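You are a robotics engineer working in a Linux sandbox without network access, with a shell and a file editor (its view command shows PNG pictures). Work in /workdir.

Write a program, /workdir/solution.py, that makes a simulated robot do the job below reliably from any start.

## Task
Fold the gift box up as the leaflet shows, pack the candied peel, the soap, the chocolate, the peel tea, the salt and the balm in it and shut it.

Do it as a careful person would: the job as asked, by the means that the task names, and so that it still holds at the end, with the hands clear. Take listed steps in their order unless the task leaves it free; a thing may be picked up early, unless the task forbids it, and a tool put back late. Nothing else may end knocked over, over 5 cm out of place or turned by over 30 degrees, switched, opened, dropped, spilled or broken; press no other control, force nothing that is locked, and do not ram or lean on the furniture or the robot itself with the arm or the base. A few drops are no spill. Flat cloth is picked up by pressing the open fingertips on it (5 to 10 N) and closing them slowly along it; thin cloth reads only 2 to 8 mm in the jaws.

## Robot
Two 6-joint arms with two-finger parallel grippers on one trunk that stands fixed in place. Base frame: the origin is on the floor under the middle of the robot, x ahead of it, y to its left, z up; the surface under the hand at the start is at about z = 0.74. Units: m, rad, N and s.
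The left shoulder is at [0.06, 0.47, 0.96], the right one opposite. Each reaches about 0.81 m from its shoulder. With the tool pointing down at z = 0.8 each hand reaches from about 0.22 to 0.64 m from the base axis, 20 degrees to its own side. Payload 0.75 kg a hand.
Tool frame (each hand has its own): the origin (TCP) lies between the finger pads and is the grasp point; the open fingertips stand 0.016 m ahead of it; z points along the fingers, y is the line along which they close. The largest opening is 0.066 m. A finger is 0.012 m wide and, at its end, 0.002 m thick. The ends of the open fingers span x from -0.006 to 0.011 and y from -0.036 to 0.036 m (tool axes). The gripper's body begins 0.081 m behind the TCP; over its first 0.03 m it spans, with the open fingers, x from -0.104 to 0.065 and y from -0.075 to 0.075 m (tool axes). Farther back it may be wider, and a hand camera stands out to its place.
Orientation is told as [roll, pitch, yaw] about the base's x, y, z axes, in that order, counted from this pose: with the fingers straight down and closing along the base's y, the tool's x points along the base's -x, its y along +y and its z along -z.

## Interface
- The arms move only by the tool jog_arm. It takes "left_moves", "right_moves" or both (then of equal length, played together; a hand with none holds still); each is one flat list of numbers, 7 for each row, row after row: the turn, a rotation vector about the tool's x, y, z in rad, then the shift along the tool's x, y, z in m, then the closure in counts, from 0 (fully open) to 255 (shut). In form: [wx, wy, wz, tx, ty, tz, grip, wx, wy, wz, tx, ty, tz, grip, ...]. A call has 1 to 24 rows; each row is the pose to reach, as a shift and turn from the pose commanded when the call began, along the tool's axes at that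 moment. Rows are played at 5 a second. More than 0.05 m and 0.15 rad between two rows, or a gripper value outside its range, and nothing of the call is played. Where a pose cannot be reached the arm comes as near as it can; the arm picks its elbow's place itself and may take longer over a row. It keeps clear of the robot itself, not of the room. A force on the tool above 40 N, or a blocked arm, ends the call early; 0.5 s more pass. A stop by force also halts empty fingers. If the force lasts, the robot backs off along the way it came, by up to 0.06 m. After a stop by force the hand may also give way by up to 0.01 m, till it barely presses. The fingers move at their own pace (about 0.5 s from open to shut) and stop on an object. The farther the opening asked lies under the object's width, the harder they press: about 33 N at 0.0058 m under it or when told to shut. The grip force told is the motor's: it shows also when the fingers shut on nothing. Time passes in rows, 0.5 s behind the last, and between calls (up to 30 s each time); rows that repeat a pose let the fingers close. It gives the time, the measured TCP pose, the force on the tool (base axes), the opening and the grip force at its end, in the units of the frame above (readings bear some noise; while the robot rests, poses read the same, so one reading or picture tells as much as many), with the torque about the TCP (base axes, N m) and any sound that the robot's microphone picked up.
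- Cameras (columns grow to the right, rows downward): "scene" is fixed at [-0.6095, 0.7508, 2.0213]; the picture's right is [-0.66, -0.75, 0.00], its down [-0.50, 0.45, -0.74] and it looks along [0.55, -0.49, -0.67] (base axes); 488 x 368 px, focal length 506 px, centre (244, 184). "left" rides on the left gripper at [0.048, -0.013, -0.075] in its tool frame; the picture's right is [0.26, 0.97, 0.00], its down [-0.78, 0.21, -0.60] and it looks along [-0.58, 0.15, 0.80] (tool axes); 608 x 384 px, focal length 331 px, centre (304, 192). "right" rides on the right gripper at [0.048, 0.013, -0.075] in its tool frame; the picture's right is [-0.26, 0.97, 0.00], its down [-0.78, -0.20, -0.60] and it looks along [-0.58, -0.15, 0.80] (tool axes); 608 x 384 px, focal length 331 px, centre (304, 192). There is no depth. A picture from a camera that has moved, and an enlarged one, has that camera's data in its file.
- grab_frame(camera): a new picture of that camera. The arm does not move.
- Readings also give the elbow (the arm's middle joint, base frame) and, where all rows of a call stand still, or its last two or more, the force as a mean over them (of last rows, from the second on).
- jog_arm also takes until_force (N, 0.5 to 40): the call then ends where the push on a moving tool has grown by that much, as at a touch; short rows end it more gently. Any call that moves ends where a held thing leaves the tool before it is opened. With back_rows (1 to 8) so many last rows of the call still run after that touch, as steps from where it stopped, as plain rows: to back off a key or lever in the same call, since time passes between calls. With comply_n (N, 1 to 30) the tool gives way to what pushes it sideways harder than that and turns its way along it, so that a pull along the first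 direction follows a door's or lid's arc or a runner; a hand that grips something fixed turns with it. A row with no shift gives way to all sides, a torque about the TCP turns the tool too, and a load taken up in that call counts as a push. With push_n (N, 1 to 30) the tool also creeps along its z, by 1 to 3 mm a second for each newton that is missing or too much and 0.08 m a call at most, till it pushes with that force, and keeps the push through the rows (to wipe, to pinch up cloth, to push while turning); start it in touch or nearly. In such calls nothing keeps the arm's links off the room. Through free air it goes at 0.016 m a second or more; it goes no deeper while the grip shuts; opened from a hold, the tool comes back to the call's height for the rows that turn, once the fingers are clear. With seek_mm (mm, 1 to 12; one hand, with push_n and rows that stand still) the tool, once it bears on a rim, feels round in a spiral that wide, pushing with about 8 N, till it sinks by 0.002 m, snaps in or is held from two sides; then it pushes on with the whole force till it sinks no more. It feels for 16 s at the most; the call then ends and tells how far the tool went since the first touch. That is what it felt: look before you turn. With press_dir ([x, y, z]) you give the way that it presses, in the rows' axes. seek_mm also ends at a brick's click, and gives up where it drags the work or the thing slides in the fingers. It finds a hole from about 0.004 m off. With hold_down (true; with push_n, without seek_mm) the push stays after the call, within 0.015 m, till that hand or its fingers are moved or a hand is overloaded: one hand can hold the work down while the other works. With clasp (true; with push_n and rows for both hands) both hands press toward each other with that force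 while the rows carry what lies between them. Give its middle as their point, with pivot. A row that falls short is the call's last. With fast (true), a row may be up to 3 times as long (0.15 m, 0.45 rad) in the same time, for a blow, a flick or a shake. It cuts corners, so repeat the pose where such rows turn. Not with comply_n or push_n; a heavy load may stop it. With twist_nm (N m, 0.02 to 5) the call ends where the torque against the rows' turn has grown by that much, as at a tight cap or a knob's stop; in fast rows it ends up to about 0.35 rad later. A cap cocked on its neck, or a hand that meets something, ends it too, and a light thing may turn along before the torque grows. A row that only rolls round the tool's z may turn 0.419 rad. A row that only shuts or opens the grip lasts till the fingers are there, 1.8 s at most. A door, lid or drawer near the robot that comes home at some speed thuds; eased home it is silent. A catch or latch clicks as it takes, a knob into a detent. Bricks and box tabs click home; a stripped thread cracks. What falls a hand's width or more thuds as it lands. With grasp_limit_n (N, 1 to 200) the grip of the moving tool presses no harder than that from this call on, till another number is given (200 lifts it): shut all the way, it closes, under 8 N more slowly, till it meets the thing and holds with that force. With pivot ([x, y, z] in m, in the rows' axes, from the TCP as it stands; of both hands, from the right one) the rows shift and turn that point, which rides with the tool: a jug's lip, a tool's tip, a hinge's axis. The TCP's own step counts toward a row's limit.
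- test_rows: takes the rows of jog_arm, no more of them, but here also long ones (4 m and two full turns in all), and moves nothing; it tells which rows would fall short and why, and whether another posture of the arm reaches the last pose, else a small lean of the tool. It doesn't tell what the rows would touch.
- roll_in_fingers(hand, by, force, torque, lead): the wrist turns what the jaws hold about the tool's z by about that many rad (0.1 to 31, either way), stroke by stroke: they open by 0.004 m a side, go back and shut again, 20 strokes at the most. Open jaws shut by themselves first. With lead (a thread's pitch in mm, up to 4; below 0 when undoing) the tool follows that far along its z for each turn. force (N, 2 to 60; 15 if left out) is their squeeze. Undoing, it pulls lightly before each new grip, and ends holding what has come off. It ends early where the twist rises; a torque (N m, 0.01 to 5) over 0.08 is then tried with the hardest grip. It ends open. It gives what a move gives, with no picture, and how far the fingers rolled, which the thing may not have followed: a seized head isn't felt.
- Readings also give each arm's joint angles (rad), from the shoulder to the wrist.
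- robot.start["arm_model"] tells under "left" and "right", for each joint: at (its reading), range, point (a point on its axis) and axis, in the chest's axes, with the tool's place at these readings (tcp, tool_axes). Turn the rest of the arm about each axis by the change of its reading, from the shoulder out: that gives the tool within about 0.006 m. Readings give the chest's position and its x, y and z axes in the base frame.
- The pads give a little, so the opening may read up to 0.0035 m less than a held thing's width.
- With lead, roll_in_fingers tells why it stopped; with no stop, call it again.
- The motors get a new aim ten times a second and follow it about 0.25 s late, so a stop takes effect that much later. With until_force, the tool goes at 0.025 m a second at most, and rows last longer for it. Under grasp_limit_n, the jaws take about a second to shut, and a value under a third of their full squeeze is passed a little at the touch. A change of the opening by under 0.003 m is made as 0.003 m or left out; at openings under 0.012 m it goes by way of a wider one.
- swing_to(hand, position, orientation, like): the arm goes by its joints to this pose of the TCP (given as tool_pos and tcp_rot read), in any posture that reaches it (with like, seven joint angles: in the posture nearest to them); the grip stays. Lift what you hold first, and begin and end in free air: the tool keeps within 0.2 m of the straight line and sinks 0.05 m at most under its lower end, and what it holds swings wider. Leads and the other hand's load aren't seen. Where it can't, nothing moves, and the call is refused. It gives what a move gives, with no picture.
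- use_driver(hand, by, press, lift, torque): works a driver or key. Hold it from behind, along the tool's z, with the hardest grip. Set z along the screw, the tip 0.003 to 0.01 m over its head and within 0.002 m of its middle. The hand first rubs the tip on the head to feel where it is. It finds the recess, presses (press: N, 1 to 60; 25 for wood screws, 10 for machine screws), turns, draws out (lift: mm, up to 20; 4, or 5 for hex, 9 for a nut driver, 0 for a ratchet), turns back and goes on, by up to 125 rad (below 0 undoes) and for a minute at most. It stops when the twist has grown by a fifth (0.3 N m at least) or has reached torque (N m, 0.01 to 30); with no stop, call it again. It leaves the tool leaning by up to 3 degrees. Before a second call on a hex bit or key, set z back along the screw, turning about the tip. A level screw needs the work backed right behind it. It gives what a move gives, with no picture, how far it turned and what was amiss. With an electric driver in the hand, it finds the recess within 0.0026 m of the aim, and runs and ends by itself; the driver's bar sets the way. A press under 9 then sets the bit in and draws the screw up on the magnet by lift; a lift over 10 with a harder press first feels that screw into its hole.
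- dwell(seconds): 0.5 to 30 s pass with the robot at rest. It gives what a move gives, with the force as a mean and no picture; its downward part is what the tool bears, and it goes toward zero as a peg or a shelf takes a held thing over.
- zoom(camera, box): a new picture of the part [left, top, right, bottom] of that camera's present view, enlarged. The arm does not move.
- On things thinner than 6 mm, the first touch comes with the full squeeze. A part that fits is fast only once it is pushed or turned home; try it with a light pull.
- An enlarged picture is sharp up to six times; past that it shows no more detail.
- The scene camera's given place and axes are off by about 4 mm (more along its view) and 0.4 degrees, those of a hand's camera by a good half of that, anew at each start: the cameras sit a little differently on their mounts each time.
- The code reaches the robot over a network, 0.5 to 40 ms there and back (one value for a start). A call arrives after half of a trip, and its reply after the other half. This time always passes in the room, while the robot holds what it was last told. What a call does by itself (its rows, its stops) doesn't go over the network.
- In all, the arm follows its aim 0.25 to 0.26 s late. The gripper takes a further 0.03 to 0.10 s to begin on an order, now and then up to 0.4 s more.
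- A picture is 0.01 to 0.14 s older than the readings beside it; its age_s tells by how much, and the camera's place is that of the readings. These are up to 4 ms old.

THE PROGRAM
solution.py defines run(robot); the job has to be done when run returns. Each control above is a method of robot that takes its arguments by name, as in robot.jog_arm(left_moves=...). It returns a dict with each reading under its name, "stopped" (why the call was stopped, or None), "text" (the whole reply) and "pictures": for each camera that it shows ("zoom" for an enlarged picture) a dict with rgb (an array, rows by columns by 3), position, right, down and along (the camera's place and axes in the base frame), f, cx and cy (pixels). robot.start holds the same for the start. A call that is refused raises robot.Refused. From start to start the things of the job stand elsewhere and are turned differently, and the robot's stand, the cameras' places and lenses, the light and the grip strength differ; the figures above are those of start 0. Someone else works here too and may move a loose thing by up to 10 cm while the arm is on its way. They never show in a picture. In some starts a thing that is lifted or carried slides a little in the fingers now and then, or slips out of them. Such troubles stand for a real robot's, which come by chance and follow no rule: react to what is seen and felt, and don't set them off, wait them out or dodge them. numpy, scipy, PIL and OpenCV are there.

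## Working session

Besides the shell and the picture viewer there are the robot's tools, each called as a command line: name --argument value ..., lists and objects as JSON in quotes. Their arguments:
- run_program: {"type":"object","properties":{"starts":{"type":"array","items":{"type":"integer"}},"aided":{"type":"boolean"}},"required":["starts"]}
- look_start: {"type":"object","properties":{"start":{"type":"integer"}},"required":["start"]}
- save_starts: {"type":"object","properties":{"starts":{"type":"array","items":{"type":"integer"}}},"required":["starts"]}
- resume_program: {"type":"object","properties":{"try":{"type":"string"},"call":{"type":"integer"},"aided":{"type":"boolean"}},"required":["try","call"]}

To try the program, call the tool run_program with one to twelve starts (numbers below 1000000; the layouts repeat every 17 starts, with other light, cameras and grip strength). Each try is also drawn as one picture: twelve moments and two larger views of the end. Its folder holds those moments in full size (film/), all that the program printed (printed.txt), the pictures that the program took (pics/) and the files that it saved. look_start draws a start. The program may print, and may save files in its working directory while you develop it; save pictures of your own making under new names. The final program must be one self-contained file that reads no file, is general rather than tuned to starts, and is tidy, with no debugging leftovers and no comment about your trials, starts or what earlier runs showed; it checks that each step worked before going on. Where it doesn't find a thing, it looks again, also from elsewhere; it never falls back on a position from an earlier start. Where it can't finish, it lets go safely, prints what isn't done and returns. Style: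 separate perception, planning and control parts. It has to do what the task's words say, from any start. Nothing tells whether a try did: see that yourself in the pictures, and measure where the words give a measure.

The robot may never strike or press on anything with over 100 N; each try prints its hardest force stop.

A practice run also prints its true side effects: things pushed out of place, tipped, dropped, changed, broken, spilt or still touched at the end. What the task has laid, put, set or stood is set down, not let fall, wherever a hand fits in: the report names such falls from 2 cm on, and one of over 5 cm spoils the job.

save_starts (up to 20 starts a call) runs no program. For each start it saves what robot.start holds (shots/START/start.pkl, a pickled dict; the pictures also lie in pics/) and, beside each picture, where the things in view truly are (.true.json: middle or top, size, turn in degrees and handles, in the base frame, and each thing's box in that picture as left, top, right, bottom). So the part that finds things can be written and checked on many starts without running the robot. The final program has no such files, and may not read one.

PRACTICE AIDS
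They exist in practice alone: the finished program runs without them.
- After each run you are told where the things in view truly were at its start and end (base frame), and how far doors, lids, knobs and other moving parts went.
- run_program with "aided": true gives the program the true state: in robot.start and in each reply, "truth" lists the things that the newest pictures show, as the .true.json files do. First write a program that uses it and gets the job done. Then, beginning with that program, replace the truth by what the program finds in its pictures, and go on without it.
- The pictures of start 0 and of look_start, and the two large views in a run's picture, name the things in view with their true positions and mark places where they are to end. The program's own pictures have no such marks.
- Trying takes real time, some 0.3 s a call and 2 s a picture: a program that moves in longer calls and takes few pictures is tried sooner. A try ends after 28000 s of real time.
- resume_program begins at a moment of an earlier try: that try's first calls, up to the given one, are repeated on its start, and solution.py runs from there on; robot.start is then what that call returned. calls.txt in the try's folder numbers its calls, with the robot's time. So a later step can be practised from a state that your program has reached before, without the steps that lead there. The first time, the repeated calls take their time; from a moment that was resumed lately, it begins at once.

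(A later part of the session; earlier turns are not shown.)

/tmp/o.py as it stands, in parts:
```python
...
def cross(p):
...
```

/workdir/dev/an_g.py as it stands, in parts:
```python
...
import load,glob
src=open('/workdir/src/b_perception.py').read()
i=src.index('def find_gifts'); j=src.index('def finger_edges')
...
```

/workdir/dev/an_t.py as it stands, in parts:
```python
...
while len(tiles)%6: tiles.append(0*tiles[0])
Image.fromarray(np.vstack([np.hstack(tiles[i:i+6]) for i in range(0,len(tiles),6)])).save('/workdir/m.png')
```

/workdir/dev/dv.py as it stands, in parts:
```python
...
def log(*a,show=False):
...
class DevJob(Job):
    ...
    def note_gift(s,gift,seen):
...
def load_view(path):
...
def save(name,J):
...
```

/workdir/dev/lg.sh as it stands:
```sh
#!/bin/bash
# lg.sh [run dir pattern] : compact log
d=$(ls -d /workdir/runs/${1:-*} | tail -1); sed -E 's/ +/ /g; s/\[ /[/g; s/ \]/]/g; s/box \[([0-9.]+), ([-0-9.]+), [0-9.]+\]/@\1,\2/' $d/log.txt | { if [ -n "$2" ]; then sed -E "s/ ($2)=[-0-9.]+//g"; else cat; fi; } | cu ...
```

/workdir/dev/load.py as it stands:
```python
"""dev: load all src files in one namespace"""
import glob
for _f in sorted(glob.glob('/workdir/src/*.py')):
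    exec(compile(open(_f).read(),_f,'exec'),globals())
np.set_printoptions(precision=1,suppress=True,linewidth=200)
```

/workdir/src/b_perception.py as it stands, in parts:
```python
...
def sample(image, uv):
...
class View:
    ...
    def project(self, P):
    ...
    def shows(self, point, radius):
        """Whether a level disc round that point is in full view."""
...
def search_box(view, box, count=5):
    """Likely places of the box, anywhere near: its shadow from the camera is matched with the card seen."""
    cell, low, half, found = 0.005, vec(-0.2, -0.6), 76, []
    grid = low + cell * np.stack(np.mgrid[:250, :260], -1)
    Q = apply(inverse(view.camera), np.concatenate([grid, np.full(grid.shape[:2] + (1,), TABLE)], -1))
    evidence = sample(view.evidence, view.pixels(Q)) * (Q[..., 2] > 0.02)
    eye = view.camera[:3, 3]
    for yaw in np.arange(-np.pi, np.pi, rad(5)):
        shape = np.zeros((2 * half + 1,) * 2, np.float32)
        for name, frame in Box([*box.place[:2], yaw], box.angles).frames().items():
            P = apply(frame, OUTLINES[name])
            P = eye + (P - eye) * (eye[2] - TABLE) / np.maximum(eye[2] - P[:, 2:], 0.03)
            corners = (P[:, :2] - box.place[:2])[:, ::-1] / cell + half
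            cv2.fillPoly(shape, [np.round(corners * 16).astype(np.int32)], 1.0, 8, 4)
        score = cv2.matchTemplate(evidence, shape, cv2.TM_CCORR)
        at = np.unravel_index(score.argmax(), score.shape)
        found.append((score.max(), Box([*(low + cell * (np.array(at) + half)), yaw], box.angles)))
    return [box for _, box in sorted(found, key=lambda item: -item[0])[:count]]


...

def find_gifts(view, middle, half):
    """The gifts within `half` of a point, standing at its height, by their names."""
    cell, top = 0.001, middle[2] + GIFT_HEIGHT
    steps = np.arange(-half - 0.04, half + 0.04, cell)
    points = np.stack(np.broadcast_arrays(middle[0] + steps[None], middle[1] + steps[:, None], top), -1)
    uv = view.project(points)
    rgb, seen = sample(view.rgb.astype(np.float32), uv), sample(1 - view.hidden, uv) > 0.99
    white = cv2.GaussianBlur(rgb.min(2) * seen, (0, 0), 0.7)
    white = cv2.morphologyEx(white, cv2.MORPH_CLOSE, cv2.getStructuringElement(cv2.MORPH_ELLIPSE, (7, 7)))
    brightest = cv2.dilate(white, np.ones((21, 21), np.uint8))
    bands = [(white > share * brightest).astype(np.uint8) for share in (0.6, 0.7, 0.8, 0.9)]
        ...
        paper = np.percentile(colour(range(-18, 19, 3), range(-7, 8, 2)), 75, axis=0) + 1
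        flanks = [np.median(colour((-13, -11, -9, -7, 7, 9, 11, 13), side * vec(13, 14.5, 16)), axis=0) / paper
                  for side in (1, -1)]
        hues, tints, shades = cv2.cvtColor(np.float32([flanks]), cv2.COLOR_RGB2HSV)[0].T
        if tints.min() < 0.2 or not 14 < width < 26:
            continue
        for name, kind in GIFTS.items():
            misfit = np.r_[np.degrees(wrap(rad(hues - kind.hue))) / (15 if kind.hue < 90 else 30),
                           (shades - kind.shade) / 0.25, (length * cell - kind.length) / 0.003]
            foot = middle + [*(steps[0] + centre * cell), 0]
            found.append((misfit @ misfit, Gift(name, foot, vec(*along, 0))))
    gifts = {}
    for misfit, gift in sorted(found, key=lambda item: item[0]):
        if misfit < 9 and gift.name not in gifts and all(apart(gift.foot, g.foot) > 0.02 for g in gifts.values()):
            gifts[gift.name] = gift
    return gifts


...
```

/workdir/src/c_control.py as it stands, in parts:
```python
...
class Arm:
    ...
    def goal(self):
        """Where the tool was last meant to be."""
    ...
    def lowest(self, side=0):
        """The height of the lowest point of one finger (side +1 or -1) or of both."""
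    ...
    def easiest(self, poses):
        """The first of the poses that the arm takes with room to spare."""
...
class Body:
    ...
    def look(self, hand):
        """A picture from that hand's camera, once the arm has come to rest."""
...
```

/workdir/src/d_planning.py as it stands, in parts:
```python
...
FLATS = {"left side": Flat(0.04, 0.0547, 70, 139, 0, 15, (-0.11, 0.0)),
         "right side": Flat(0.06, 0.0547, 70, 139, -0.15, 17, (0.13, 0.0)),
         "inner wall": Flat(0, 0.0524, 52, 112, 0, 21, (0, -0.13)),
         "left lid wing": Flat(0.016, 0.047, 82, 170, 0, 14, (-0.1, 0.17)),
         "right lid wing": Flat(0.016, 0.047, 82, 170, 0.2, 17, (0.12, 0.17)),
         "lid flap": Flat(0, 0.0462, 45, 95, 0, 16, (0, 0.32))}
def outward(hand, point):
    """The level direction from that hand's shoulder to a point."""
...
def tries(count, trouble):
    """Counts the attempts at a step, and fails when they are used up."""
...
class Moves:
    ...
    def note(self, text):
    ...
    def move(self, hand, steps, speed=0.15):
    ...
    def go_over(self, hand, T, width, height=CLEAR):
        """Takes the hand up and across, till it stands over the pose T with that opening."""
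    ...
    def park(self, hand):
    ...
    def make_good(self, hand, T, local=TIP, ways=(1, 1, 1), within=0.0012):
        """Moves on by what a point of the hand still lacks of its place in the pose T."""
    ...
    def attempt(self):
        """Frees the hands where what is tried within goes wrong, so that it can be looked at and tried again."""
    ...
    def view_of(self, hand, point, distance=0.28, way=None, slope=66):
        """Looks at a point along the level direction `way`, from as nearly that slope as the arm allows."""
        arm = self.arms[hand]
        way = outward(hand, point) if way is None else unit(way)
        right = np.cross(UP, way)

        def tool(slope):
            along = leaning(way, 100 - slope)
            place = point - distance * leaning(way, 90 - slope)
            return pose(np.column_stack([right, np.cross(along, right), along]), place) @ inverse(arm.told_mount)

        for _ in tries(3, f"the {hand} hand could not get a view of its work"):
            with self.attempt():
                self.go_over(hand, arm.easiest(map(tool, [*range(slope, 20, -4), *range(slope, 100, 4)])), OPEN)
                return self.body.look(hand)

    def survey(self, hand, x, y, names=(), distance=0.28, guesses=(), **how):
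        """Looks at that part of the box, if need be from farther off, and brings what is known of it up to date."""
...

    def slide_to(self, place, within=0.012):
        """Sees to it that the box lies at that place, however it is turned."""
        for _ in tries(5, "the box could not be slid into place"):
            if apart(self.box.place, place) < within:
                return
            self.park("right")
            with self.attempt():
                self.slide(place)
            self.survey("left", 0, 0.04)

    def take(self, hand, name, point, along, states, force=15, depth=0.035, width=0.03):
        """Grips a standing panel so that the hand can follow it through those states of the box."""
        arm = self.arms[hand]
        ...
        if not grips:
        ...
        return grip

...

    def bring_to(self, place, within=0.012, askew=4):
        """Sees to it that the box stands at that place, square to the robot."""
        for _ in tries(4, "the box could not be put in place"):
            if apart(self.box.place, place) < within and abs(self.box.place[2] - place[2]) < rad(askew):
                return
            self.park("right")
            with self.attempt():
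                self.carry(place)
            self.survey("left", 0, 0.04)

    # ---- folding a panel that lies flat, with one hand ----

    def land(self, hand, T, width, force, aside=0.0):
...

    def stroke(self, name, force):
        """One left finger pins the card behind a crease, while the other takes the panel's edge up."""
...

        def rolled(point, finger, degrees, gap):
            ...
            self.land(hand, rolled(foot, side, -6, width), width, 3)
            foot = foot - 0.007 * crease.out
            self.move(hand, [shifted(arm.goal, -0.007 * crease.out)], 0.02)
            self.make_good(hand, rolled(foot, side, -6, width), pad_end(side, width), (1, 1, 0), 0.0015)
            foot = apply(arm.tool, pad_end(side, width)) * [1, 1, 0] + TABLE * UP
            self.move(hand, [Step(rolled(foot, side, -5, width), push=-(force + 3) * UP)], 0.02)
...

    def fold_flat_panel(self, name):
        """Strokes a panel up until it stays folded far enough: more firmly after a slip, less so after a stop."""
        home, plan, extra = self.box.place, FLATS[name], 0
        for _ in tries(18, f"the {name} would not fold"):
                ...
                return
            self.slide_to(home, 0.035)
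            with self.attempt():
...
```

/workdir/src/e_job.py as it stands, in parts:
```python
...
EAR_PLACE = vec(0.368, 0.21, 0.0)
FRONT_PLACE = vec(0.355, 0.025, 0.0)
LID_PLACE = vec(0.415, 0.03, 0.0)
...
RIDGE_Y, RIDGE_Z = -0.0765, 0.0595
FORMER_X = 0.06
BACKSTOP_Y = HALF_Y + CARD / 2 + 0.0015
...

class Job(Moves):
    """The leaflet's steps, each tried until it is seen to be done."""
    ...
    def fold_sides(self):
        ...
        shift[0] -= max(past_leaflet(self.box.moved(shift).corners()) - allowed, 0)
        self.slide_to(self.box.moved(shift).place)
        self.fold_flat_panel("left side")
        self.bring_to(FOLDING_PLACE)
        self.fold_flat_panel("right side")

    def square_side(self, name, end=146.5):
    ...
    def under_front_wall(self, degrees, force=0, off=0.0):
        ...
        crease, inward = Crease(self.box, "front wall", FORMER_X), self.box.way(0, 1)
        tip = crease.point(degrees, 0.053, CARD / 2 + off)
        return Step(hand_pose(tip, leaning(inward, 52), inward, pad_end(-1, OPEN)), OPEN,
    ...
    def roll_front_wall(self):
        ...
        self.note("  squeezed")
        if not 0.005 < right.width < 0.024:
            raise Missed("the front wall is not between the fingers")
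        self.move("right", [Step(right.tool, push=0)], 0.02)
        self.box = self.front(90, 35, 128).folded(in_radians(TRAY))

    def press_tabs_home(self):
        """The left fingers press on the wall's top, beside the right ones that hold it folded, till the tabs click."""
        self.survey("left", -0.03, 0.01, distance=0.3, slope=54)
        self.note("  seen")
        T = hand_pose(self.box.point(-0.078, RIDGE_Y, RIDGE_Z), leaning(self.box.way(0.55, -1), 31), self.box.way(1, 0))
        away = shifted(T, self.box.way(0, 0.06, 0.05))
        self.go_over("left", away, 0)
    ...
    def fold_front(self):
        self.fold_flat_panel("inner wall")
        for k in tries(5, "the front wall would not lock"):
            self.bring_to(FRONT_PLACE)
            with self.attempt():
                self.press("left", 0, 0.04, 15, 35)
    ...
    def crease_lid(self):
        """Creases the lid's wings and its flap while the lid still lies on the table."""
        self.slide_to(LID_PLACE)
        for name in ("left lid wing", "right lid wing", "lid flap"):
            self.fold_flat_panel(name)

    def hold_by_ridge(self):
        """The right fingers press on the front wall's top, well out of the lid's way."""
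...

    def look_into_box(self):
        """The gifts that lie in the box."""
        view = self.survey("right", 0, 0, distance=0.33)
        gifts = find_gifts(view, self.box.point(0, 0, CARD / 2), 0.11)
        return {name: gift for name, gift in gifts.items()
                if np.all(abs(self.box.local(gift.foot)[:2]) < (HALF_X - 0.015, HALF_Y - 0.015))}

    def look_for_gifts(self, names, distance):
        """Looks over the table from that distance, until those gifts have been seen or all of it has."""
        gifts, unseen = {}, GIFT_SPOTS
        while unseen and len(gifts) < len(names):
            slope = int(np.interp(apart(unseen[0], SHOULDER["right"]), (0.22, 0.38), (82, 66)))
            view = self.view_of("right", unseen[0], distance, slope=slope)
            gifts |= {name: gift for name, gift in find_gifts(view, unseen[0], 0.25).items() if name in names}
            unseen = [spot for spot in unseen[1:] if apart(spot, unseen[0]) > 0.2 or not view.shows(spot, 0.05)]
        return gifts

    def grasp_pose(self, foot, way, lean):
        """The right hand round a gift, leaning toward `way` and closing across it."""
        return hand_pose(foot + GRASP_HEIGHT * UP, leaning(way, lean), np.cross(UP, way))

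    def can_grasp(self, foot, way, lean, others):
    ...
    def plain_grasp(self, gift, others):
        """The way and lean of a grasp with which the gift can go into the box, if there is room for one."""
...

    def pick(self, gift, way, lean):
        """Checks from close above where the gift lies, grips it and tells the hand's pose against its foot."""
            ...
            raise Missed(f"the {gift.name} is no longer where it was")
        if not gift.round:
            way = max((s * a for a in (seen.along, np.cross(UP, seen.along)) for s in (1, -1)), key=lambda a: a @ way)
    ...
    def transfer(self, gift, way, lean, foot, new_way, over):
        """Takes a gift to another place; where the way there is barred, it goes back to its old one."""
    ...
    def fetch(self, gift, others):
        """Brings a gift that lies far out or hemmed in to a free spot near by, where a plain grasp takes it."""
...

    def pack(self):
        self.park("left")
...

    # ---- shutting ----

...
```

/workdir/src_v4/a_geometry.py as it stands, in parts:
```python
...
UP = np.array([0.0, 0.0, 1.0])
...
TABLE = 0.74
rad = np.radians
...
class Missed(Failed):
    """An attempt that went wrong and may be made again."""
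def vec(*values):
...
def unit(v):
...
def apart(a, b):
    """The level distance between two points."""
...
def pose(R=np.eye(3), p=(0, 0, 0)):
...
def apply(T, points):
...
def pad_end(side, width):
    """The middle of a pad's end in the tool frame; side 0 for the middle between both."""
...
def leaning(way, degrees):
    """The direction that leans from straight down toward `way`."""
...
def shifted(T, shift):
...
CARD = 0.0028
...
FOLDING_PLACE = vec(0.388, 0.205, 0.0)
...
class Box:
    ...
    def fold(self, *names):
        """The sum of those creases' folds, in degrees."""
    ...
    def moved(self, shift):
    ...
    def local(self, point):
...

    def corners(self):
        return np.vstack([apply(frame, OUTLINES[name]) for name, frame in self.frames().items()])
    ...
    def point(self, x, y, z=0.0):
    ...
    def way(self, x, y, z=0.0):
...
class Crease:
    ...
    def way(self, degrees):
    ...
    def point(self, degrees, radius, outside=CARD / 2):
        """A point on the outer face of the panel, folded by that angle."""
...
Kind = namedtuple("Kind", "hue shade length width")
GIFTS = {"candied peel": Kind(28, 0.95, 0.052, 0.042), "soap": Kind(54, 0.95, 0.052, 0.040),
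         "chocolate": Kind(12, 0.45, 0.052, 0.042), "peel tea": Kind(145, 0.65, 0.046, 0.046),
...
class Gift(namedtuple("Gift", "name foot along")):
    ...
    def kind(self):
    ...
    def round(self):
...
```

```bash
cd /workdir && cp -r src src_v5 && python3 - <<'E'
import re
def sub(f,a,b,n=1):
    s=open(f).read(); assert s.count(a)>=1,(f,a); 
    assert n is None or s.count(a)==n,(f,a,s.count(a))
    open(f,'w').write(s.replace(a,b))
D='src/d_planning.py'; J='src/e_job.py'; P='src/b_perception.py'; G='src/a_geometry.py'
# 1
sub(J,'FRONT_PLACE = vec(0.355, 0.025, 0.0)','FRONT_PLACE = vec(0.36, 0.025, 0.0)')
sub(J,'FORMER_X = 0.06','FORMER_X = 0.068')
sub(J,'self.box.way(0.55, -1)','self.box.way(0.18, -1)')
sub(J,'            self.bring_to(FRONT_PLACE)\n','            self.bring_to(FRONT_PLACE, 0.009)\n')
# 2
sub(J,'tip = crease.point(degrees, 0.053, CARD / 2 + off)','tip = crease.point(degrees, 0.053 - 0.0003 * self.box.fold("wall top"), CARD / 2 + off)')
sub(J,'''        self.note("  seen")
''','''        self.note("  seen")
        self.check_front_held()
''')
sub(J,'''        if not 0.005 < right.width < 0.024:
            raise Missed("the front wall is not between the fingers")
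''','''        self.check_front_held()
''')
sub(J,'''    def press_tabs_home(self):''','''    def check_front_held(self):
        if not 0.005 < self.arms["right"].width < 0.024:
            raise Missed("the front wall is not between the fingers")

    def press_tabs_home(self):''')
# 3
sub(D,'''            foot = foot - 0.007 * crease.out
            self.move(hand, [shifted(arm.goal, -0.007 * crease.out)], 0.02)
            self.make_good(hand, rolled(foot, side, -6, width), pad_end(side, width), (1, 1, 0), 0.0015)
''','''            self.skim(hand, pad_end(side, width), foot - 0.007 * crease.out)
''')
sub(D,'''    def stroke(self, name, force):''','''    def skim(self, hand, local, end):
        """Slides a fingertip over the table to that place, and eases it up wherever it sticks."""
        arm = self.arms[hand]
        for _ in range(9):
            lack = (end - apply(arm.tool, local)) * [1, 1, 0]
            if np.linalg.norm(lack) < 0.0015:
                break
            stuck = apart(arm.goal[:3, 3], arm.tool[:3, 3]) > 0.005
            self.move(hand, [shifted(arm.goal, 0.0012 * UP if stuck else 0.9 * lack)], 0.02)
        self.note(f"  skimmed {_} lack {np.linalg.norm(lack) * 1000:.1f} low {(arm.lowest() - TABLE) * 1000:.1f}")

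    def stroke(self, name, force):''')
# 4
s=open(D).read()
a=s.index('    def slide_to('); b=s.index('    def take(')
s=s[:a]+s[b:]
a=s.index('    def bring_to('); b=s.index('    # ---- folding a panel that lies flat')
s=s[:a]+'''    def bring_to(self, place, within=0.012, askew=4):
        """Sees to it that the box is at that place and, once it has a side to be taken by, square to the robot."""
        for _ in tries(5, "the box could not be put in place"):
            flat = self.box.fold("left side") < 60
            if apart(self.box.place, place) < within and (flat or abs(self.box.place[2] - place[2]) < rad(askew)):
                return
            self.park("right")
            with self.attempt():
                (self.slide if flat else self.carry)(place)
            self.survey("left", 0, 0.04)

'''+s[b:]
open(D,'w').write(s)
sub(D,'def fold_flat_panel(self, name):','def fold_flat_panel(self, name, place):')
sub(D,'home, plan, extra = self.box.place, FLATS[name], 0','plan, extra = FLATS[name], 0')
sub(D,'self.slide_to(home, 0.035)','self.bring_to(place, 0.035, 9)')
sub(J,'''        self.slide_to(self.box.moved(shift).place)
        self.fold_flat_panel("left side")
        self.bring_to(FOLDING_PLACE)
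        self.fold_flat_panel("right side")
''','''        for name, place in (("left side", self.box.moved(shift).place), ("right side", FOLDING_PLACE)):
            self.bring_to(place)
            self.fold_flat_panel(name, place)
''')
sub(J,'self.fold_flat_panel("inner wall")','self.fold_flat_panel("inner wall", EAR_PLACE)')
sub(J,'''        self.slide_to(LID_PLACE)
        for name in ("left lid wing", "right lid wing", "lid flap"):
            self.fold_flat_panel(name)
''','''        for name in ("left lid wing", "right lid wing", "lid flap"):
            self.bring_to(LID_PLACE, 0.016, 5)
            self.fold_flat_panel(name, LID_PLACE)
''')
sub(D,'''        way = outward(hand, point) if way is None else unit(way)
        right = np.cross(UP, way)

        def tool(slope):
            along = leaning(way, 100 - slope)
''','''        ways = [outward(hand, point)] if way is None else [unit(way), outward(hand, point)]
        stances = list(product(ways, [*range(slope, 20, -4), *range(slope, 100, 4)]))

        def tool(way, slope):
            right, along = np.cross(UP, way), leaning(way, 100 - slope)
''')
sub(D,'arm.easiest(map(tool, [*range(slope, 20, -4), *range(slope, 100, 4)]))','arm.easiest(tool(*stance) for stance in stances)')
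sub(D,'"""Looks at a point along the level direction `way`, from as nearly that slope as the arm allows."""','"""Looks at a point, as nearly along the level direction `way` and from that slope as the arm allows."""')
E
cat dev/an_g.py; ls -la /tmp/g.pkl
```

```text
from dv import *
import load,glob
src=open('/workdir/src/b_perception.py').read()
i=src.index('def find_gifts'); j=src.index('def finger_edges')
load.C=[]
exec(src[i:j].replace("        if tints.min() < 0.2","        C.append((middle + [*(steps[0] + centre * cell), 0],np.array(flanks),paper,length,width,m['m00']))\n        if tints.min() < 0.2"),load.__dict__)
rows=[];neg=[]
for d in sorted(glob.glob('/workdir/runs/0[789]*')):
    try: L=open(d+'/log.txt').read()
    except: continue
    ns=[int(x) for x in re.findall(r'^\[(\d+)\] packed',L,flags=re.M)]
    if not ns: continue
    for f in sorted(glob.glob(d+'/view*.pkl'))[::1]:
        n=int(f[-8:-4])
        if not ns[0]<=n<=min(ns[-1],ns[0]+260): continue
        v,t=load_view(f)
        if not t or v.hand!='right': continue
        G={x['name']:x for x in t if x['name'] in GIFTS}
        c=v.camera; s=(TABLE-c[2,3])/c[2,2]; near=c[2,3]<0.95
        load.C.clear(); mid=vec(0.45,-0.22,TABLE+0.001); load.find_gifts(v,mid,0.3)
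        for k,x in G.items():
            p=vec(*x['centre'][:2],x['centre'][2]+0.009)
            if v.shows(p,0.026) and np.linalg.norm(p-c[:3,3])<0.5 and unit(c[:3,3]-p)[2]>0.6:
                rows.append((f[14:-4],k,np.linalg.norm(p-c[:3,3]),[cc for cc in load.C if apart(cc[0],p)<0.014]))
        neg+=[(f[14:-4],cc) for cc in load.C if all(apart(cc[0],x['centre'])>0.014 for x in G.values())]
pickle.dump((rows,neg),open('/tmp/g.pkl','wb')); print(len(rows),len(neg))
-rw-r--r-- 1 agent agent 2289851 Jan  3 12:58 /tmp/g.pkl
```

```bash
cd /workdir && cat > dev/ed.py <<'E'
def sub(f,a,b,n=1):
    s=open(f).read(); assert s.count(a)>=1,(f,a)
    assert n is None or s.count(a)==n,(f,a,s.count(a))
    open(f,'w').write(s.replace(a,b))
def between(f,a,b,new):
    s=open(f).read(); i=s.index(a); j=s.index(b,i) if b else len(s); open(f,'w').write(s[:i]+new+s[j:])
G,P,C,D,J=['/workdir/src/'+n+'.py' for n in ('a_geometry','b_perception','c_control','d_planning','e_job')]
E
cat > dev/an_g3.py <<'E'
from dv import *
import glob,sys
from multiprocessing import Pool
def files():
  for d in sorted(glob.glob('/workdir/runs/'+(sys.argv[1] if len(sys.argv)>1 else '0[789]*'))):
    try: L=open(d+'/log.txt').read()
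    except: continue
    ns=[int(x) for x in re.findall(r'^\[(\d+)\] packed',L,flags=re.M)]
    if not ns: continue
    for f in sorted(glob.glob(d+'/view*.pkl')):
        if ns[0]<=int(f[-8:-4])<=min(ns[-1],ns[0]+260): yield f
def one(f):
    v,t=load_view(f); out=[]
    if not t or v.hand!='right': return out
    G={x['name']:x for x in t if x['name'] in GIFTS}; c=v.camera
    F=find_gifts(v,vec(0.45,-0.22,TABLE+0.001),0.3)
    for k,x in G.items():
        p=vec(*x['centre'][:2],x['centre'][2]+0.009)
        if v.shows(p,0.026) and np.linalg.norm(p-c[:3,3])<0.5 and unit(c[:3,3]-p)[2]>0.6:
            out.append((k,'ok' if k in F and apart(F[k].foot,p)<0.014 else 'miss',f[14:-4]))
    for k,g in F.items():
        if k not in G or apart(g.foot,G[k]['centre'])>0.03: out.append((k,'wrong',f[14:-4]))
    return out
if __name__=='__main__':
    cv2.setNumThreads(1)
    with Pool() as p: R=sum(p.map(one,list(files())),[])
    for k in GIFTS:
        print(k,{s:sum(r[:2]==(k,s) for r in R) for s in ('ok','miss','wrong')},[r[1][0]+r[2] for r in R if r[0]==k and r[1]!='ok'][:8])
E
cd dev && nproc && time python3 an_g3.py && python3 - <<'E'
from ed import *
between(G,'GIFTS = {','GIFT_HEIGHT','''GIFTS = {"candied peel": Kind(32, 1.03, 0.052, 0.042), "soap": Kind(54, 1.0, 0.052, 0.040),
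         "chocolate": Kind(17, 0.57, 0.052, 0.042), "peel tea": Kind(148, 0.6, 0.046, 0.046),
         "salt": Kind(216, 0.77, 0.046, 0.046), "balm": Kind(2, 0.85, 0.044, 0.044)}
''')
sub(P,'tints.min() < 0.2','tints.min() < 0.1')
sub(P,'(shades - kind.shade) / 0.25, (length * cell - kind.length) / 0.003]','(shades - kind.shade) / 0.2, (length * cell + 0.0015 - kind.length) / 0.003]')
E
python3 an_g3.py
```

```text
2
candied peel {'ok': 284, 'miss': 1, 'wrong': 10} ['w073_start11/view0995', 'w088_start105/view0301', 'w095_start206/view0987', 'w095_start206/view1048', 'w095_start206/view1056', 'w095_start206/view1059', 'w095_start206/view1074', 'w095_start206/view1077']
soap {'ok': 371, 'miss': 2, 'wrong': 2} ['w095_start206/view1056', 'm095_start211/view1172', 'm095_start211/view1175', 'w095_start211/view1175']
chocolate {'ok': 351, 'miss': 24, 'wrong': 0} ['m073_start11/view0995', 'm088_start105/view0301', 'm088_start105/view0305', 'm089_start107/view0063', 'm095_start206/view0987', 'm095_start206/view1048', 'm095_start206/view1056', 'm095_start206/view1059']
peel tea {'ok': 286, 'miss': 1, 'wrong': 0} ['m088_start100/view0187']
salt {'ok': 268, 'miss': 0, 'wrong': 0} []
balm {'ok': 142, 'miss': 0, 'wrong': 19} ['w075_start15/view0891', 'w075_start15/view0920', 'w075_start15/view0945', 'w095_start207/view0807', 'w095_start207/view0841', 'w095_start207/view0865', 'w095_start207/view0874', 'w095_start207/view0889']
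candied peel {'ok': 284, 'miss': 1, 'wrong': 0} ['m095_start211/view1175']
soap {'ok': 372, 'miss': 1, 'wrong': 1} ['m095_start211/view1175', 'w095_start211/view1175']
chocolate {'ok': 373, 'miss': 2, 'wrong': 0} ['m088_start105/view0305', 'm089_start107/view0063']
peel tea {'ok': 287, 'miss': 0, 'wrong': 0} []
salt {'ok': 268, 'miss': 0, 'wrong': 0} []
balm {'ok': 142, 'miss': 0, 'wrong': 15} ['w075_start15/view0891', 'w075_start15/view0920', 'w075_start15/view0945', 'w075_start3/view1065', 'w095_start207/view0807', 'w095_start207/view0841', 'w095_start207/view0865', 'w095_start207/view0874']
real	0m23.048s
user	0m39.855s
sys	0m5.090s
```

```bash
cd /workdir/dev && python3 - <<'E'
from dv import *
ims=[]
for f in ['075_start15/view0891','075_start3/view1065','095_start207/view0807','095_start211/view1175','088_start105/view0305','089_start107/view0063']:
    v,t=load_view('/workdir/runs/'+f+'.pkl')
    F=find_gifts(v,vec(0.45,-0.22,TABLE+0.001),0.3)
    print(f,{k:np.round(g.foot[:2],3).tolist() for k,g in F.items()}); print('   ',{x['name']:x['centre'] for x in t if x['name'] in GIFTS})
    im=v.rgb.copy()
    for k,g in F.items():
        u=v.project(g.foot+0.0177*UP); cv2.putText(im,k[:4],(int(u[0])-15,int(u[1])),0,0.5,(255,0,255),2)
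    ims.append(im)
Image.fromarray(np.vstack([np.hstack(ims[:3]),np.hstack(ims[3:])])).save('/workdir/m.png')
E
```

```text
075_start15/view0891 {'balm': [0.553, -0.181]}
    {'candied peel': [0.326, -0.24, 0.749], 'soap': [0.411, -0.225, 0.749], 'chocolate': [0.552, -0.191, 0.748], 'peel tea': [0.384, -0.332, 0.749], 'salt': [0.457, -0.362, 0.749], 'balm': [0.539, -0.351, 0.748]}
075_start3/view1065 {'candied peel': [0.416, -0.044], 'soap': [0.479, -0.216], 'balm': [0.55, -0.177]}
    {'candied peel': [0.413, -0.045, 0.752], 'soap': [0.477, -0.219, 0.749], 'chocolate': [0.555, -0.181, 0.748], 'peel tea': [0.368, -0.338, 0.749], 'salt': [0.475, -0.369, 0.749], 'balm': [0.556, -0.395, 0.748]}
095_start207/view0807 {'balm': [0.551, -0.178]}
    {'candied peel': [0.336, -0.234, 0.749], 'soap': [0.477, -0.219, 0.749], 'chocolate': [0.555, -0.181, 0.748], 'peel tea': [0.368, -0.338, 0.749], 'salt': [0.475, -0.369, 0.749], 'balm': [0.556, -0.395, 0.748]}
095_start211/view1175 {'salt': [0.439, -0.372], 'peel tea': [0.318, -0.337], 'soap': [0.288, -0.207], 'chocolate': [0.561, -0.283], 'balm': [0.528, -0.411]}
    {'candied peel': [0.298, -0.204, 0.749], 'soap': [0.438, -0.287, 0.749], 'chocolate': [0.573, -0.278, 0.748], 'peel tea': [0.328, -0.335, 0.749], 'salt': [0.45, -0.369, 0.749], 'balm': [0.543, -0.412, 0.748]}
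088_start105/view0305 {'soap': [0.479, -0.214], 'balm': [0.555, -0.39]}
    {'candied peel': [0.321, -0.158, 0.749], 'soap': [0.477, -0.219, 0.749], 'chocolate': [0.555, -0.181, 0.748], 'peel tea': [0.368, -0.338, 0.749], 'salt': [0.475, -0.369, 0.749], 'balm': [0.556, -0.395, 0.748]}
089_start107/view0063 {'soap': [0.41, -0.248], 'peel tea': [0.298, -0.332], 'candied peel': [0.41, -0.333]}
    {'candied peel': [0.417, -0.326, 0.749], 'soap': [0.416, -0.241, 0.749], 'chocolate': [0.527, -0.213, 0.748], 'peel tea': [0.304, -0.327, 0.749], 'salt': [0.482, -0.343, 0.749], 'balm': [0.474, -0.428, 0.748]}
```

View /workdir/m.png

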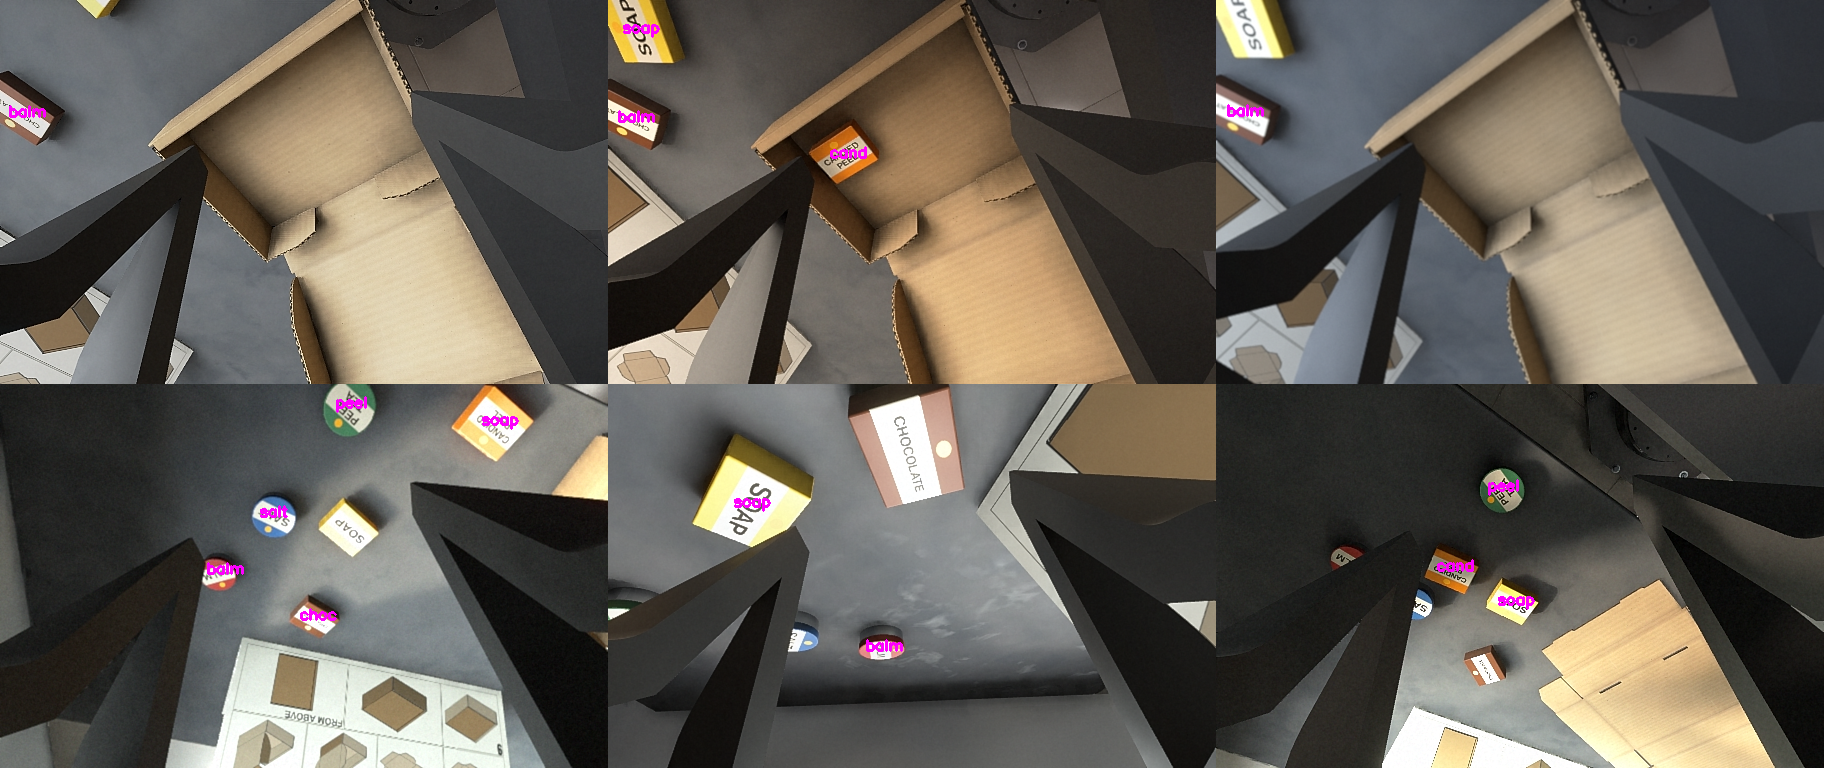

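```bash
cd /workdir/dev && python3 - <<'E'
from ed import *
sub(P,'''def find_gifts(view, middle, half):
    """The gifts within `half` of a point, standing at its height, by their names."""''','''def find_gifts(view, middle, half, names=GIFTS):
    """Those of the named gifts that lie within `half` of a point and at its height, by their names."""''')
sub(P,'''        if tints.min() < 0.1 or not 14 < width < 26:
            continue
        for name, kind in GIFTS.items():
''','''        whole = sample(np.float32(seen), centre + np.outer((1, -1), along) * (length / 2 + 1.5)).min() > 0.5
        if tints.min() < 0.1 or not 14 < width < 26 or not whole:
            continue
        for name in names:
            kind = GIFTS[name]
''')
between(J,'    def look_into_box(','    def grasp_pose(','''    def look_into_box(self):
        """The places on the box's floor where gifts lie."""
        view = self.survey("right", 0, 0, distance=0.33)
        gifts = find_gifts(view, self.box.point(0, 0, CARD / 2), 0.11)
        places = [self.box.local(gift.foot)[:2] for gift in gifts.values()]
        self.note(f"packed {[(n[:4], np.round(self.box.local(g.foot)[:2] * 1000).tolist()) for n, g in gifts.items()]}")
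        return [place for place in places if np.all(abs(place) < (HALF_X - 0.015, HALF_Y - 0.015))]

    def look_for_gifts(self, names, distance):
        """Looks over the table from that distance, until those gifts have been seen or all of it has."""
        gifts, unseen = {}, GIFT_SPOTS
        while unseen and len(gifts) < len(names):
            slope = int(np.interp(apart(unseen[0], SHOULDER["right"]), (0.22, 0.38), (82, 66)))
            view = self.view_of("right", unseen[0], distance, slope=slope)
            for gift in find_gifts(view, unseen[0], 0.25, names, self.box).values():
                gifts = {name: other for name, other in gifts.items() if apart(other.foot, gift.foot) > 0.03}
                gifts[gift.name] = gift
            unseen = [spot for spot in unseen[1:] if apart(spot, unseen[0]) > 0.2 or not view.shows(spot, 0.05)]
        return gifts

''')
sub(P,'def find_gifts(view, middle, half, names=GIFTS):\n    """Those of the named gifts that lie within `half` of a point and at its height, by their names."""','def find_gifts(view, middle, half, names=GIFTS, outside=None):\n    """Those of the named gifts that lie within `half` of a point, at its height and outside that box, by name."""')
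sub(P,'''        if tints.min() < 0.1 or not 14 < width < 26 or not whole:
''','''        foot = middle + [*(steps[0] + centre * cell), 0]
        if tints.min() < 0.1 or not 14 < width < 26 or not whole or (outside and outside.holds(foot)):
''')
sub(P,'''            foot = middle + [*(steps[0] + centre * cell), 0]
            found.append''','''            found.append''')
sub(G,'''    def corners(self):''','''    def holds(self, point):
        return bool(np.all(abs(self.local(point)[:2]) < (HALF_X, HALF_Y)))

    def corners(self):''')
sub(J,'''        places = [self.box.local(gift.foot)[:2] for gift in gifts.values()]
''','')
sub(J,'return [place for place in places if np.all(abs(place) < (HALF_X - 0.015, HALF_Y - 0.015))]','return [self.box.local(gift.foot) for gift in gifts.values() if self.box.holds(gift.foot)]')
between(J,'    def pick(','        if not gift.round:','''    def glance(self, gift, T):
        """The gift as it is seen from close over the grasp T or, where the light blinds that view, from beside it."""
        hovers = [T @ pose(p=shift) for shift in ((0, 0, -0.07), (0, 0.04, -0.11), (0, -0.04, -0.11))]
        self.go_over("right", hovers[0], OPEN)
        for hover in filter(self.arms["right"].reaches, hovers):
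            self.move("right", [hover])
            seen = find_gifts(self.body.look("right"), gift.foot, 0.02, [gift.name]).get(gift.name)
            self.note_gift(gift, seen)
            if seen and apart(seen.foot, gift.foot) < 0.022:
                return seen
        raise Missed(f"the {gift.name} is no longer where it was")

    def pick(self, gift, way, lean):
        """Checks where the gift lies, grips it and tells how high the fingertips are over its foot."""
        arm, seen = self.arms["right"], self.glance(gift, self.grasp_pose(gift.foot, way, lean))
''')
between(J,'    def pack(self):','    # ---- shutting ----','''    def stow(self, gift, others, slot):
        """Takes a gift from among the others to that slot of the box."""
        if not self.plain_grasp(gift, others):
            gift = self.fetch(gift, others)
        way, lean = self.plain_grasp(gift, others)
        self.transfer(gift, way, lean, self.box.point(*slot, CARD / 2), self.box.way(1, 0), 0.095)

    def pack(self):
        """A gift is packed once it is seen in the box, or was let go there and is nowhere on the table."""
        self.park("left")
        loose, filled, inside = {}, {}, self.look_into_box()
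        for count, name in enumerate(GIFTS):
            for k in tries(9, f"the {name} could not be packed"):
                if name not in loose:
                    loose = self.look_for_gifts(list(GIFTS)[count:] if k < 4 else [name], (0.38, 0.3, 0.43)[k % 3])
                if name in loose:
                    others, loose = loose, {}
                    gift = others.pop(name)
                    filled.pop(name, None)
                    slot = free_slot(gift, [*inside, *filled.values()])
                    with self.attempt():
                        self.stow(gift, others.values(), slot)
                        loose, filled[name] = others, slot
                    inside = self.look_into_box()
                    if len(inside) > count or any(apart(slot, place) < 0.015 for place in inside):
                        break
                elif name in filled:
                    break

''')
sub(J,'''class Job(Moves):''','''def free_slot(gift, taken):
    """The first slot for a gift of that shape that is clear of the places taken, or else the least crowded."""
    return max(SLOTS[gift.round], key=lambda slot: min([0.04] + [apart(slot, place) for place in taken]))


class Job(Moves):''')
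E
python3 an_g3.py
```

```text
candied peel {'ok': 282, 'miss': 3, 'wrong': 0} ['m089_start107/view0063', 'm089_start107/view0114', 'm095_start211/view1175']
soap {'ok': 371, 'miss': 2, 'wrong': 1} ['m088_start103/view0064', 'm095_start211/view1175', 'w095_start211/view1175']
chocolate {'ok': 371, 'miss': 4, 'wrong': 0} ['m073_start11/view1035', 'm088_start105/view0305', 'm089_start107/view0063', 'm089_start113/view0054']
peel tea {'ok': 287, 'miss': 0, 'wrong': 0} []
salt {'ok': 268, 'miss': 0, 'wrong': 0} []
balm {'ok': 142, 'miss': 0, 'wrong': 0} []
```

```bash
cd /workdir && dev/lg.sh 095_start211 'RBE|LBE|RFE|LFE|RS|LS|FW|WT|IW' | grep -E "force [0-9]+:|CKPT|MISS|POOR" | sed -n '/CKPT fold_front/,$p' | head -40; ls dev/*.py | tr '\n' ' '
```

```text
CKPT fold_front 595 @0.37,0.038 y1 t0
[622] MISSED the left hand met something: (421.0,37.3,2.2) sh=0.97 | @0.428,0.04 y3 t0 LW=0.8
[629] left lid wing force 14: (421.0,39.0,2.1) LW=2 sh=0.99 | @0.428,0.04 y3 t0 LW=0.8
[645] MISSED the left hand met something: (421.0,39.0,2.1) LW=2 sh=0.99 | @0.428,0.04 y3 t0 LW=0.8
[652] left lid wing force 11: (420.7,39.0,2.1) LW=2 sh=0.98 | @0.428,0.04 y3 t0 LW=0.8
[663] MISSED the left hand met something: (420.7,39.0,2.1) LW=2 sh=0.98 | @0.428,0.04 y3 t0 LW=0.8
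[670] left lid wing force 8: (420.8,39.3,2.0) LW=3 sh=0.97 | @0.428,0.04 y3 t0 LW=0.8
[683] MISSED the left hand met something: (420.8,39.3,2.0) LW=3 sh=0.97 | @0.428,0.04 y3 t0 LW=0.8
[690] left lid wing force 8: (420.9,39.3,2.1) LW=4 sh=1.00 | @0.428,0.04 y3 t0 LW=0.8
[703] MISSED the left hand met something: (420.9,39.3,2.1) LW=4 sh=1.00 | @0.428,0.04 y3 t0 LW=0.8
[710] left lid wing force 8: (421.0,39.2,2.0) LW=3 sh=0.98 | @0.428,0.04 y3 t0 LW=0.8
[741] left lid wing force 8: (421.7,38.4,1.8) LW=5 sh=0.98 | @0.429,0.04 y2 t0
[754] MISSED the left hand met something: (421.7,38.4,1.8) LW=5 sh=0.98 | @0.429,0.04 y2 t0
[761] left lid wing force 10: (421.5,38.7,1.8) LW=6 sh=0.96 | @0.429,0.04 y2 t0
[777] MISSED the left hand met something: (421.5,38.7,1.8) LW=6 sh=0.96 | @0.429,0.04 y2 t0
[784] left lid wing force 8: (421.6,38.5,1.8) LW=3 sh=0.97 | @0.429,0.04 y2 t0
[799] MISSED the left hand met something: (421.6,38.5,1.8) LW=3 sh=0.97 | @0.429,0.04 y2 t0
[806] left lid wing force 8: (421.6,38.5,1.9) LW=2 sh=0.97 | @0.429,0.04 y2 t0
[820] MISSED the left hand met something: (421.6,38.5,1.9) LW=2 sh=0.97 | @0.429,0.04 y2 t0
[827] left lid wing force 8: (421.6,39.1,1.8) LW=5 sh=0.99 | @0.429,0.04 y2 t0
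[842] MISSED the left hand met something: (421.6,39.1,1.8) LW=5 sh=0.99 | @0.429,0.04 y2 t0
[849] left lid wing force 8: (421.7,38.5,1.8) LW=4 sh=0.96 | @0.429,0.04 y2 t0
[863] MISSED the left hand met something: (421.7,38.5,1.8) LW=4 sh=0.96 | @0.429,0.04 y2 t0
[870] left lid wing force 8: (421.8,38.3,1.9) sh=0.99 | @0.429,0.04 y2 t0
[884] MISSED the left hand met something: (421.8,38.3,1.9) sh=0.99 | @0.429,0.04 y2 t0
[891] left lid wing force 8: (421.3,38.6,1.8) LW=2 sh=0.96 | @0.429,0.04 y2 t0
[922] left lid wing force 8: (422.2,38.4,1.7) LW=10 sh=0.97 | @0.43,0.039 y2 t0
[938] left lid wing force 8: (421.4,38.9,1.7) LW=11 sh=0.93 | @0.429,0.04 y2 t0
[956] left lid wing force 10: (425.3,36.7,1.1) LW=10 sh=0.99 | @0.433,0.038 y2 t0 LW=2
[970] left lid wing force 12: (426.8,35.2,0.7) LW=89 sh=0.92 | @0.434,0.036 y1 t0 LW=29.4
[1000] right lid wing force 17: (421.4,29.6,3.9) RW=18 LW=89 sh=0.99 | @0.428,0.033 y4 t0 RW=17.7 LW=29.4
[1018] right lid wing force 17: (419.1,29.4,5.5) RW=39 LW=89 sh=0.96 | @0.426,0.032 y6 t0 RW=37.8 LW=29.4
[1038] right lid wing force 17: (416.3,28.2,5.9) RW=84 LW=89 sh=0.95 | @0.423,0.032 y6 t0 RW=89.8 LW=29.4
[1074] lid flap force 16: (415.9,29.5,6.0) RW=90 LW=89 FLAP=12 sh=0.80 | @0.423,0.032 y6 t0 RW=89.8 LW=29.4 FLAP=10.1
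[1090] lid flap force 16: (417.0,28.0,6.1) RW=89 LW=92 FLAP=37 sh=0.76 | @0.424,0.031 y6 t0 RW=89.8 LW=29.4 FLAP=36.6
[1107] lid flap force 16: (417.3,27.7,5.9) RW=89 LW=94 FLAP=63 sh=0.85 | @0.424,0.03 y6 t0 RW=89.8 LW=29.4 FLAP=58.9
CKPT crease_lid 1107 @0.424,0.03 y6 t0 RW=89.8 LW=29.4 FLAP=58.9
CKPT raise_back_wall 1165 @0.369,-0.013 y1 t0 LID=9.9 RW=89.8 LW=29.3 FLAP=59.3
[1202] MISSED the candied peel is no longer where it was: (361.5,-16.5,0.6) BW=43 LID=8 RW=90 LW=94 FLAP=63 sh=0.93 | @0.369,-0.013 y1 t0 FLAP=59.3
CKPT pack 1392 @0.367,-0.017 y0 t0 FLAP=59.3
dev/an3.py dev/an_cal.py dev/an_cal2.py dev/an_det.py dev/an_g.py dev/an_g2.py dev/an_g3.py dev/an_items.py dev/an_k.py dev/an_leaf.py dev/an_sag.py dev/an_t.py dev/an_tabs.py dev/an_tip.py dev/an_top.py dev/an_views.py dev/box.py dev/build.py dev/dv.py dev/ed.py dev/fake.py dev/fit.py dev/gap.py dev/gap2.py dev/items.py dev/kin.py dev/load.py dev/mont.py dev/ortho.py dev/packonly.py dev/t1.py dev/t2.py dev/t3.py dev/t4.py dev/t5.py dev/t6.py dev/t7.py dev/t_cal.py dev/t_cal2.py dev/x_first.py dev/x_lid.py dev/x_lid_062.py dev/x_lift.py dev/x_stroke.py 
```

```bash
cd /workdir && python3 dev/mont.py 3 1 runs/095_start211/ov0970.png $(ls runs/095_start211/ov*.png | sed -n '3p;14p;22p;30p;44p')
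```

```text
(no output)
```

View /workdir/m.png

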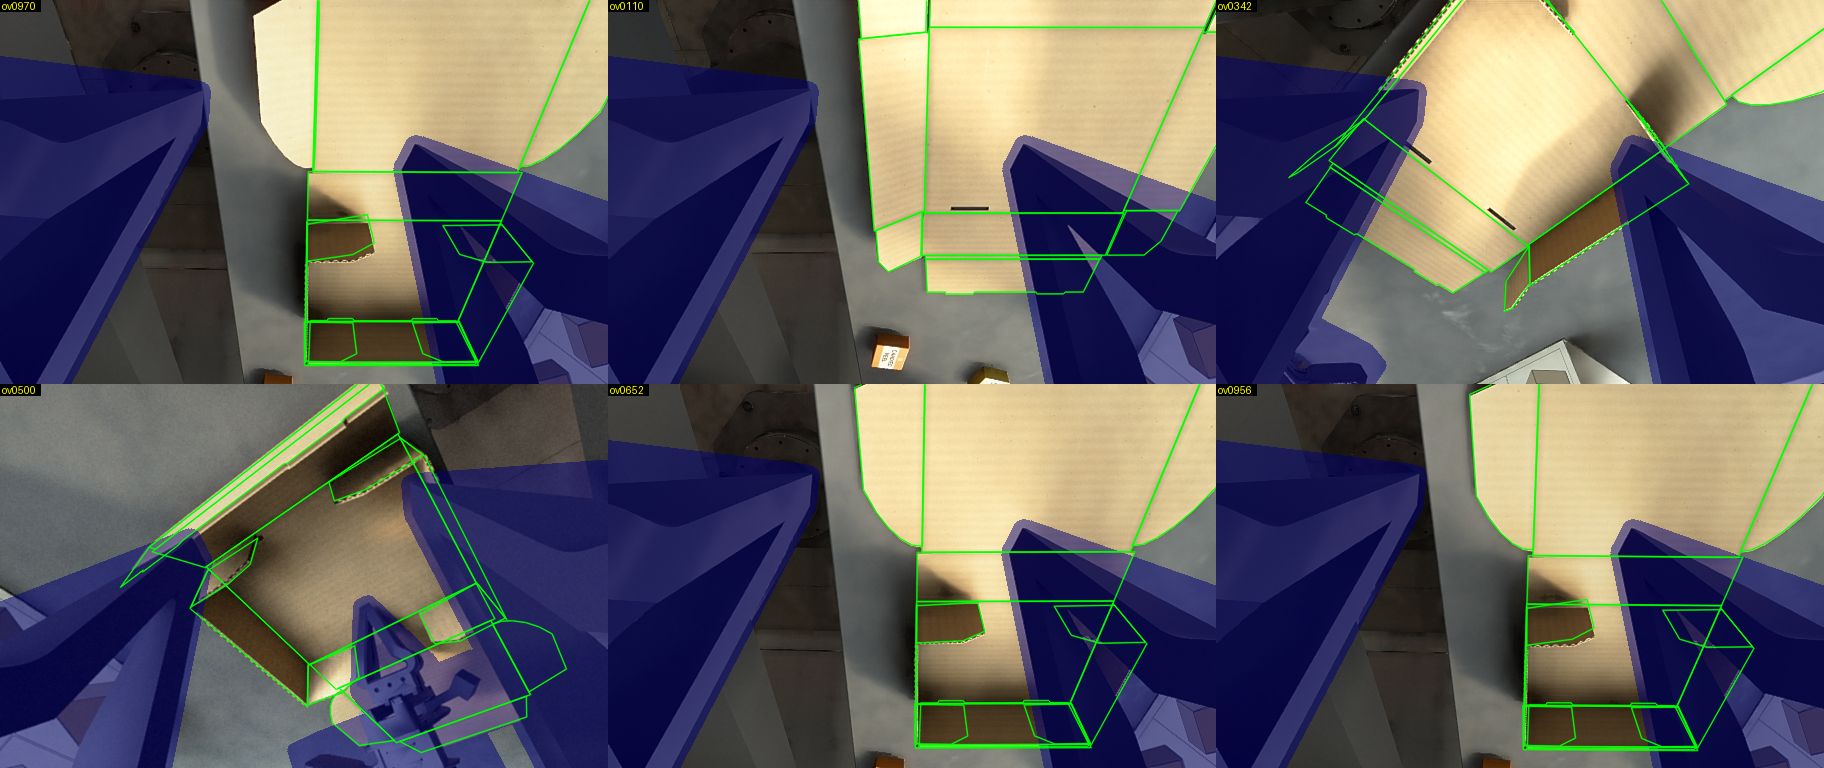

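```bash
cd /workdir/dev && python3 - <<'E'
from dv import *
import glob
v,t=load_view('/workdir/runs/095_start211/view0970.pkl')
print(v.cast,[ (v.rgb[y,x].tolist(),round(float(v.tint[y,x]),2)) for x,y in ((285,60),(270,100),(300,140),(340,80),(500,60),(215,40),(265,330),(590,170))])
# how often is anything saturated, and with what tint
rows=[]
for d in sorted(glob.glob('/workdir/runs/0[89]*')):
    fs=sorted(glob.glob(d+'/view*.pkl'))[::3]
    best=(0,None,0)
    for f in fs:
        v,t=load_view(f); m=(v.rgb[...,0]>245)&(v.tint<0.23)&(v.hidden==0)
        if m.sum()>best[0]: best=(int(m.sum()),f[14:-4],np.percentile(v.tint[m],[10,50,90]).round(2).tolist())
    if best[0]>1500: print(best)
E
```

```text
-0.009673685 [([245, 237, 198], 0.21), ([245, 237, 197], 0.21), ([242, 234, 193], 0.22), ([242, 223, 170], 0.35), ([211, 189, 142], 0.38), ([108, 109, 105], 0.03), ([122, 119, 110], 0.1), ([108, 114, 112], -0.03)]
(11577, '086_start6/view0155', [-0.0, 0.0, 0.21])
(11676, '087_start6/view0903', [0.05, 0.07, 0.09])
(9570, '087_start8/view1386', [0.07, 0.07, 0.07])
(17852, '088_start100/view0259', [0.04, 0.04, 0.07])
(5864, '088_start101/view0359', [0.11, 0.12, 0.12])
(3552, '088_start104/view0425', [0.04, 0.04, 0.08])
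(8842, '088_start105/view0347', [0.02, 0.03, 0.05])
(12333, '088_start106/view0739', [0.04, 0.04, 0.06])
(11931, '088_start110/view0336', [0.01, 0.01, 0.07])
(15838, '089_start107/view0173', [-0.03, -0.03, -0.02])
(7192, '089_start108/view0089', [0.04, 0.11, 0.2])
(4277, '089_start109/view0240', [0.1, 0.11, 0.14])
(8666, '089_start112/view0228', [0.08, 0.08, 0.09])
(2088, '089_start113/view0123', [0.01, 0.07, 0.12])
(6469, '089_start114/view0213', [0.04, 0.07, 0.11])
(4196, '091_start200/view0358', [0.11, 0.13, 0.13])
(6981, '091_start202/view0130', [0.16, 0.2, 0.22])
(2585, '092_start200/view0315', [0.11, 0.13, 0.13])
(12843, '093_start200/view0809', [0.09, 0.09, 0.1])
(3342, '093_start202/view0063', [0.06, 0.06, 0.15])
(3330, '095_start202/view0063', [0.06, 0.06, 0.11])
(15205, '095_start206/view1077', [0.01, 0.01, 0.07])
(2465, '095_start207/view1061', [0.11, 0.11, 0.12])
(1662, '095_start208/view0813', [-0.0, 0.06, 0.08])
(3026, '095_start209/view0715', [0.07, 0.07, 0.15])
(13754, '095_start211/view1335', [0.09, 0.14, 0.21])
```

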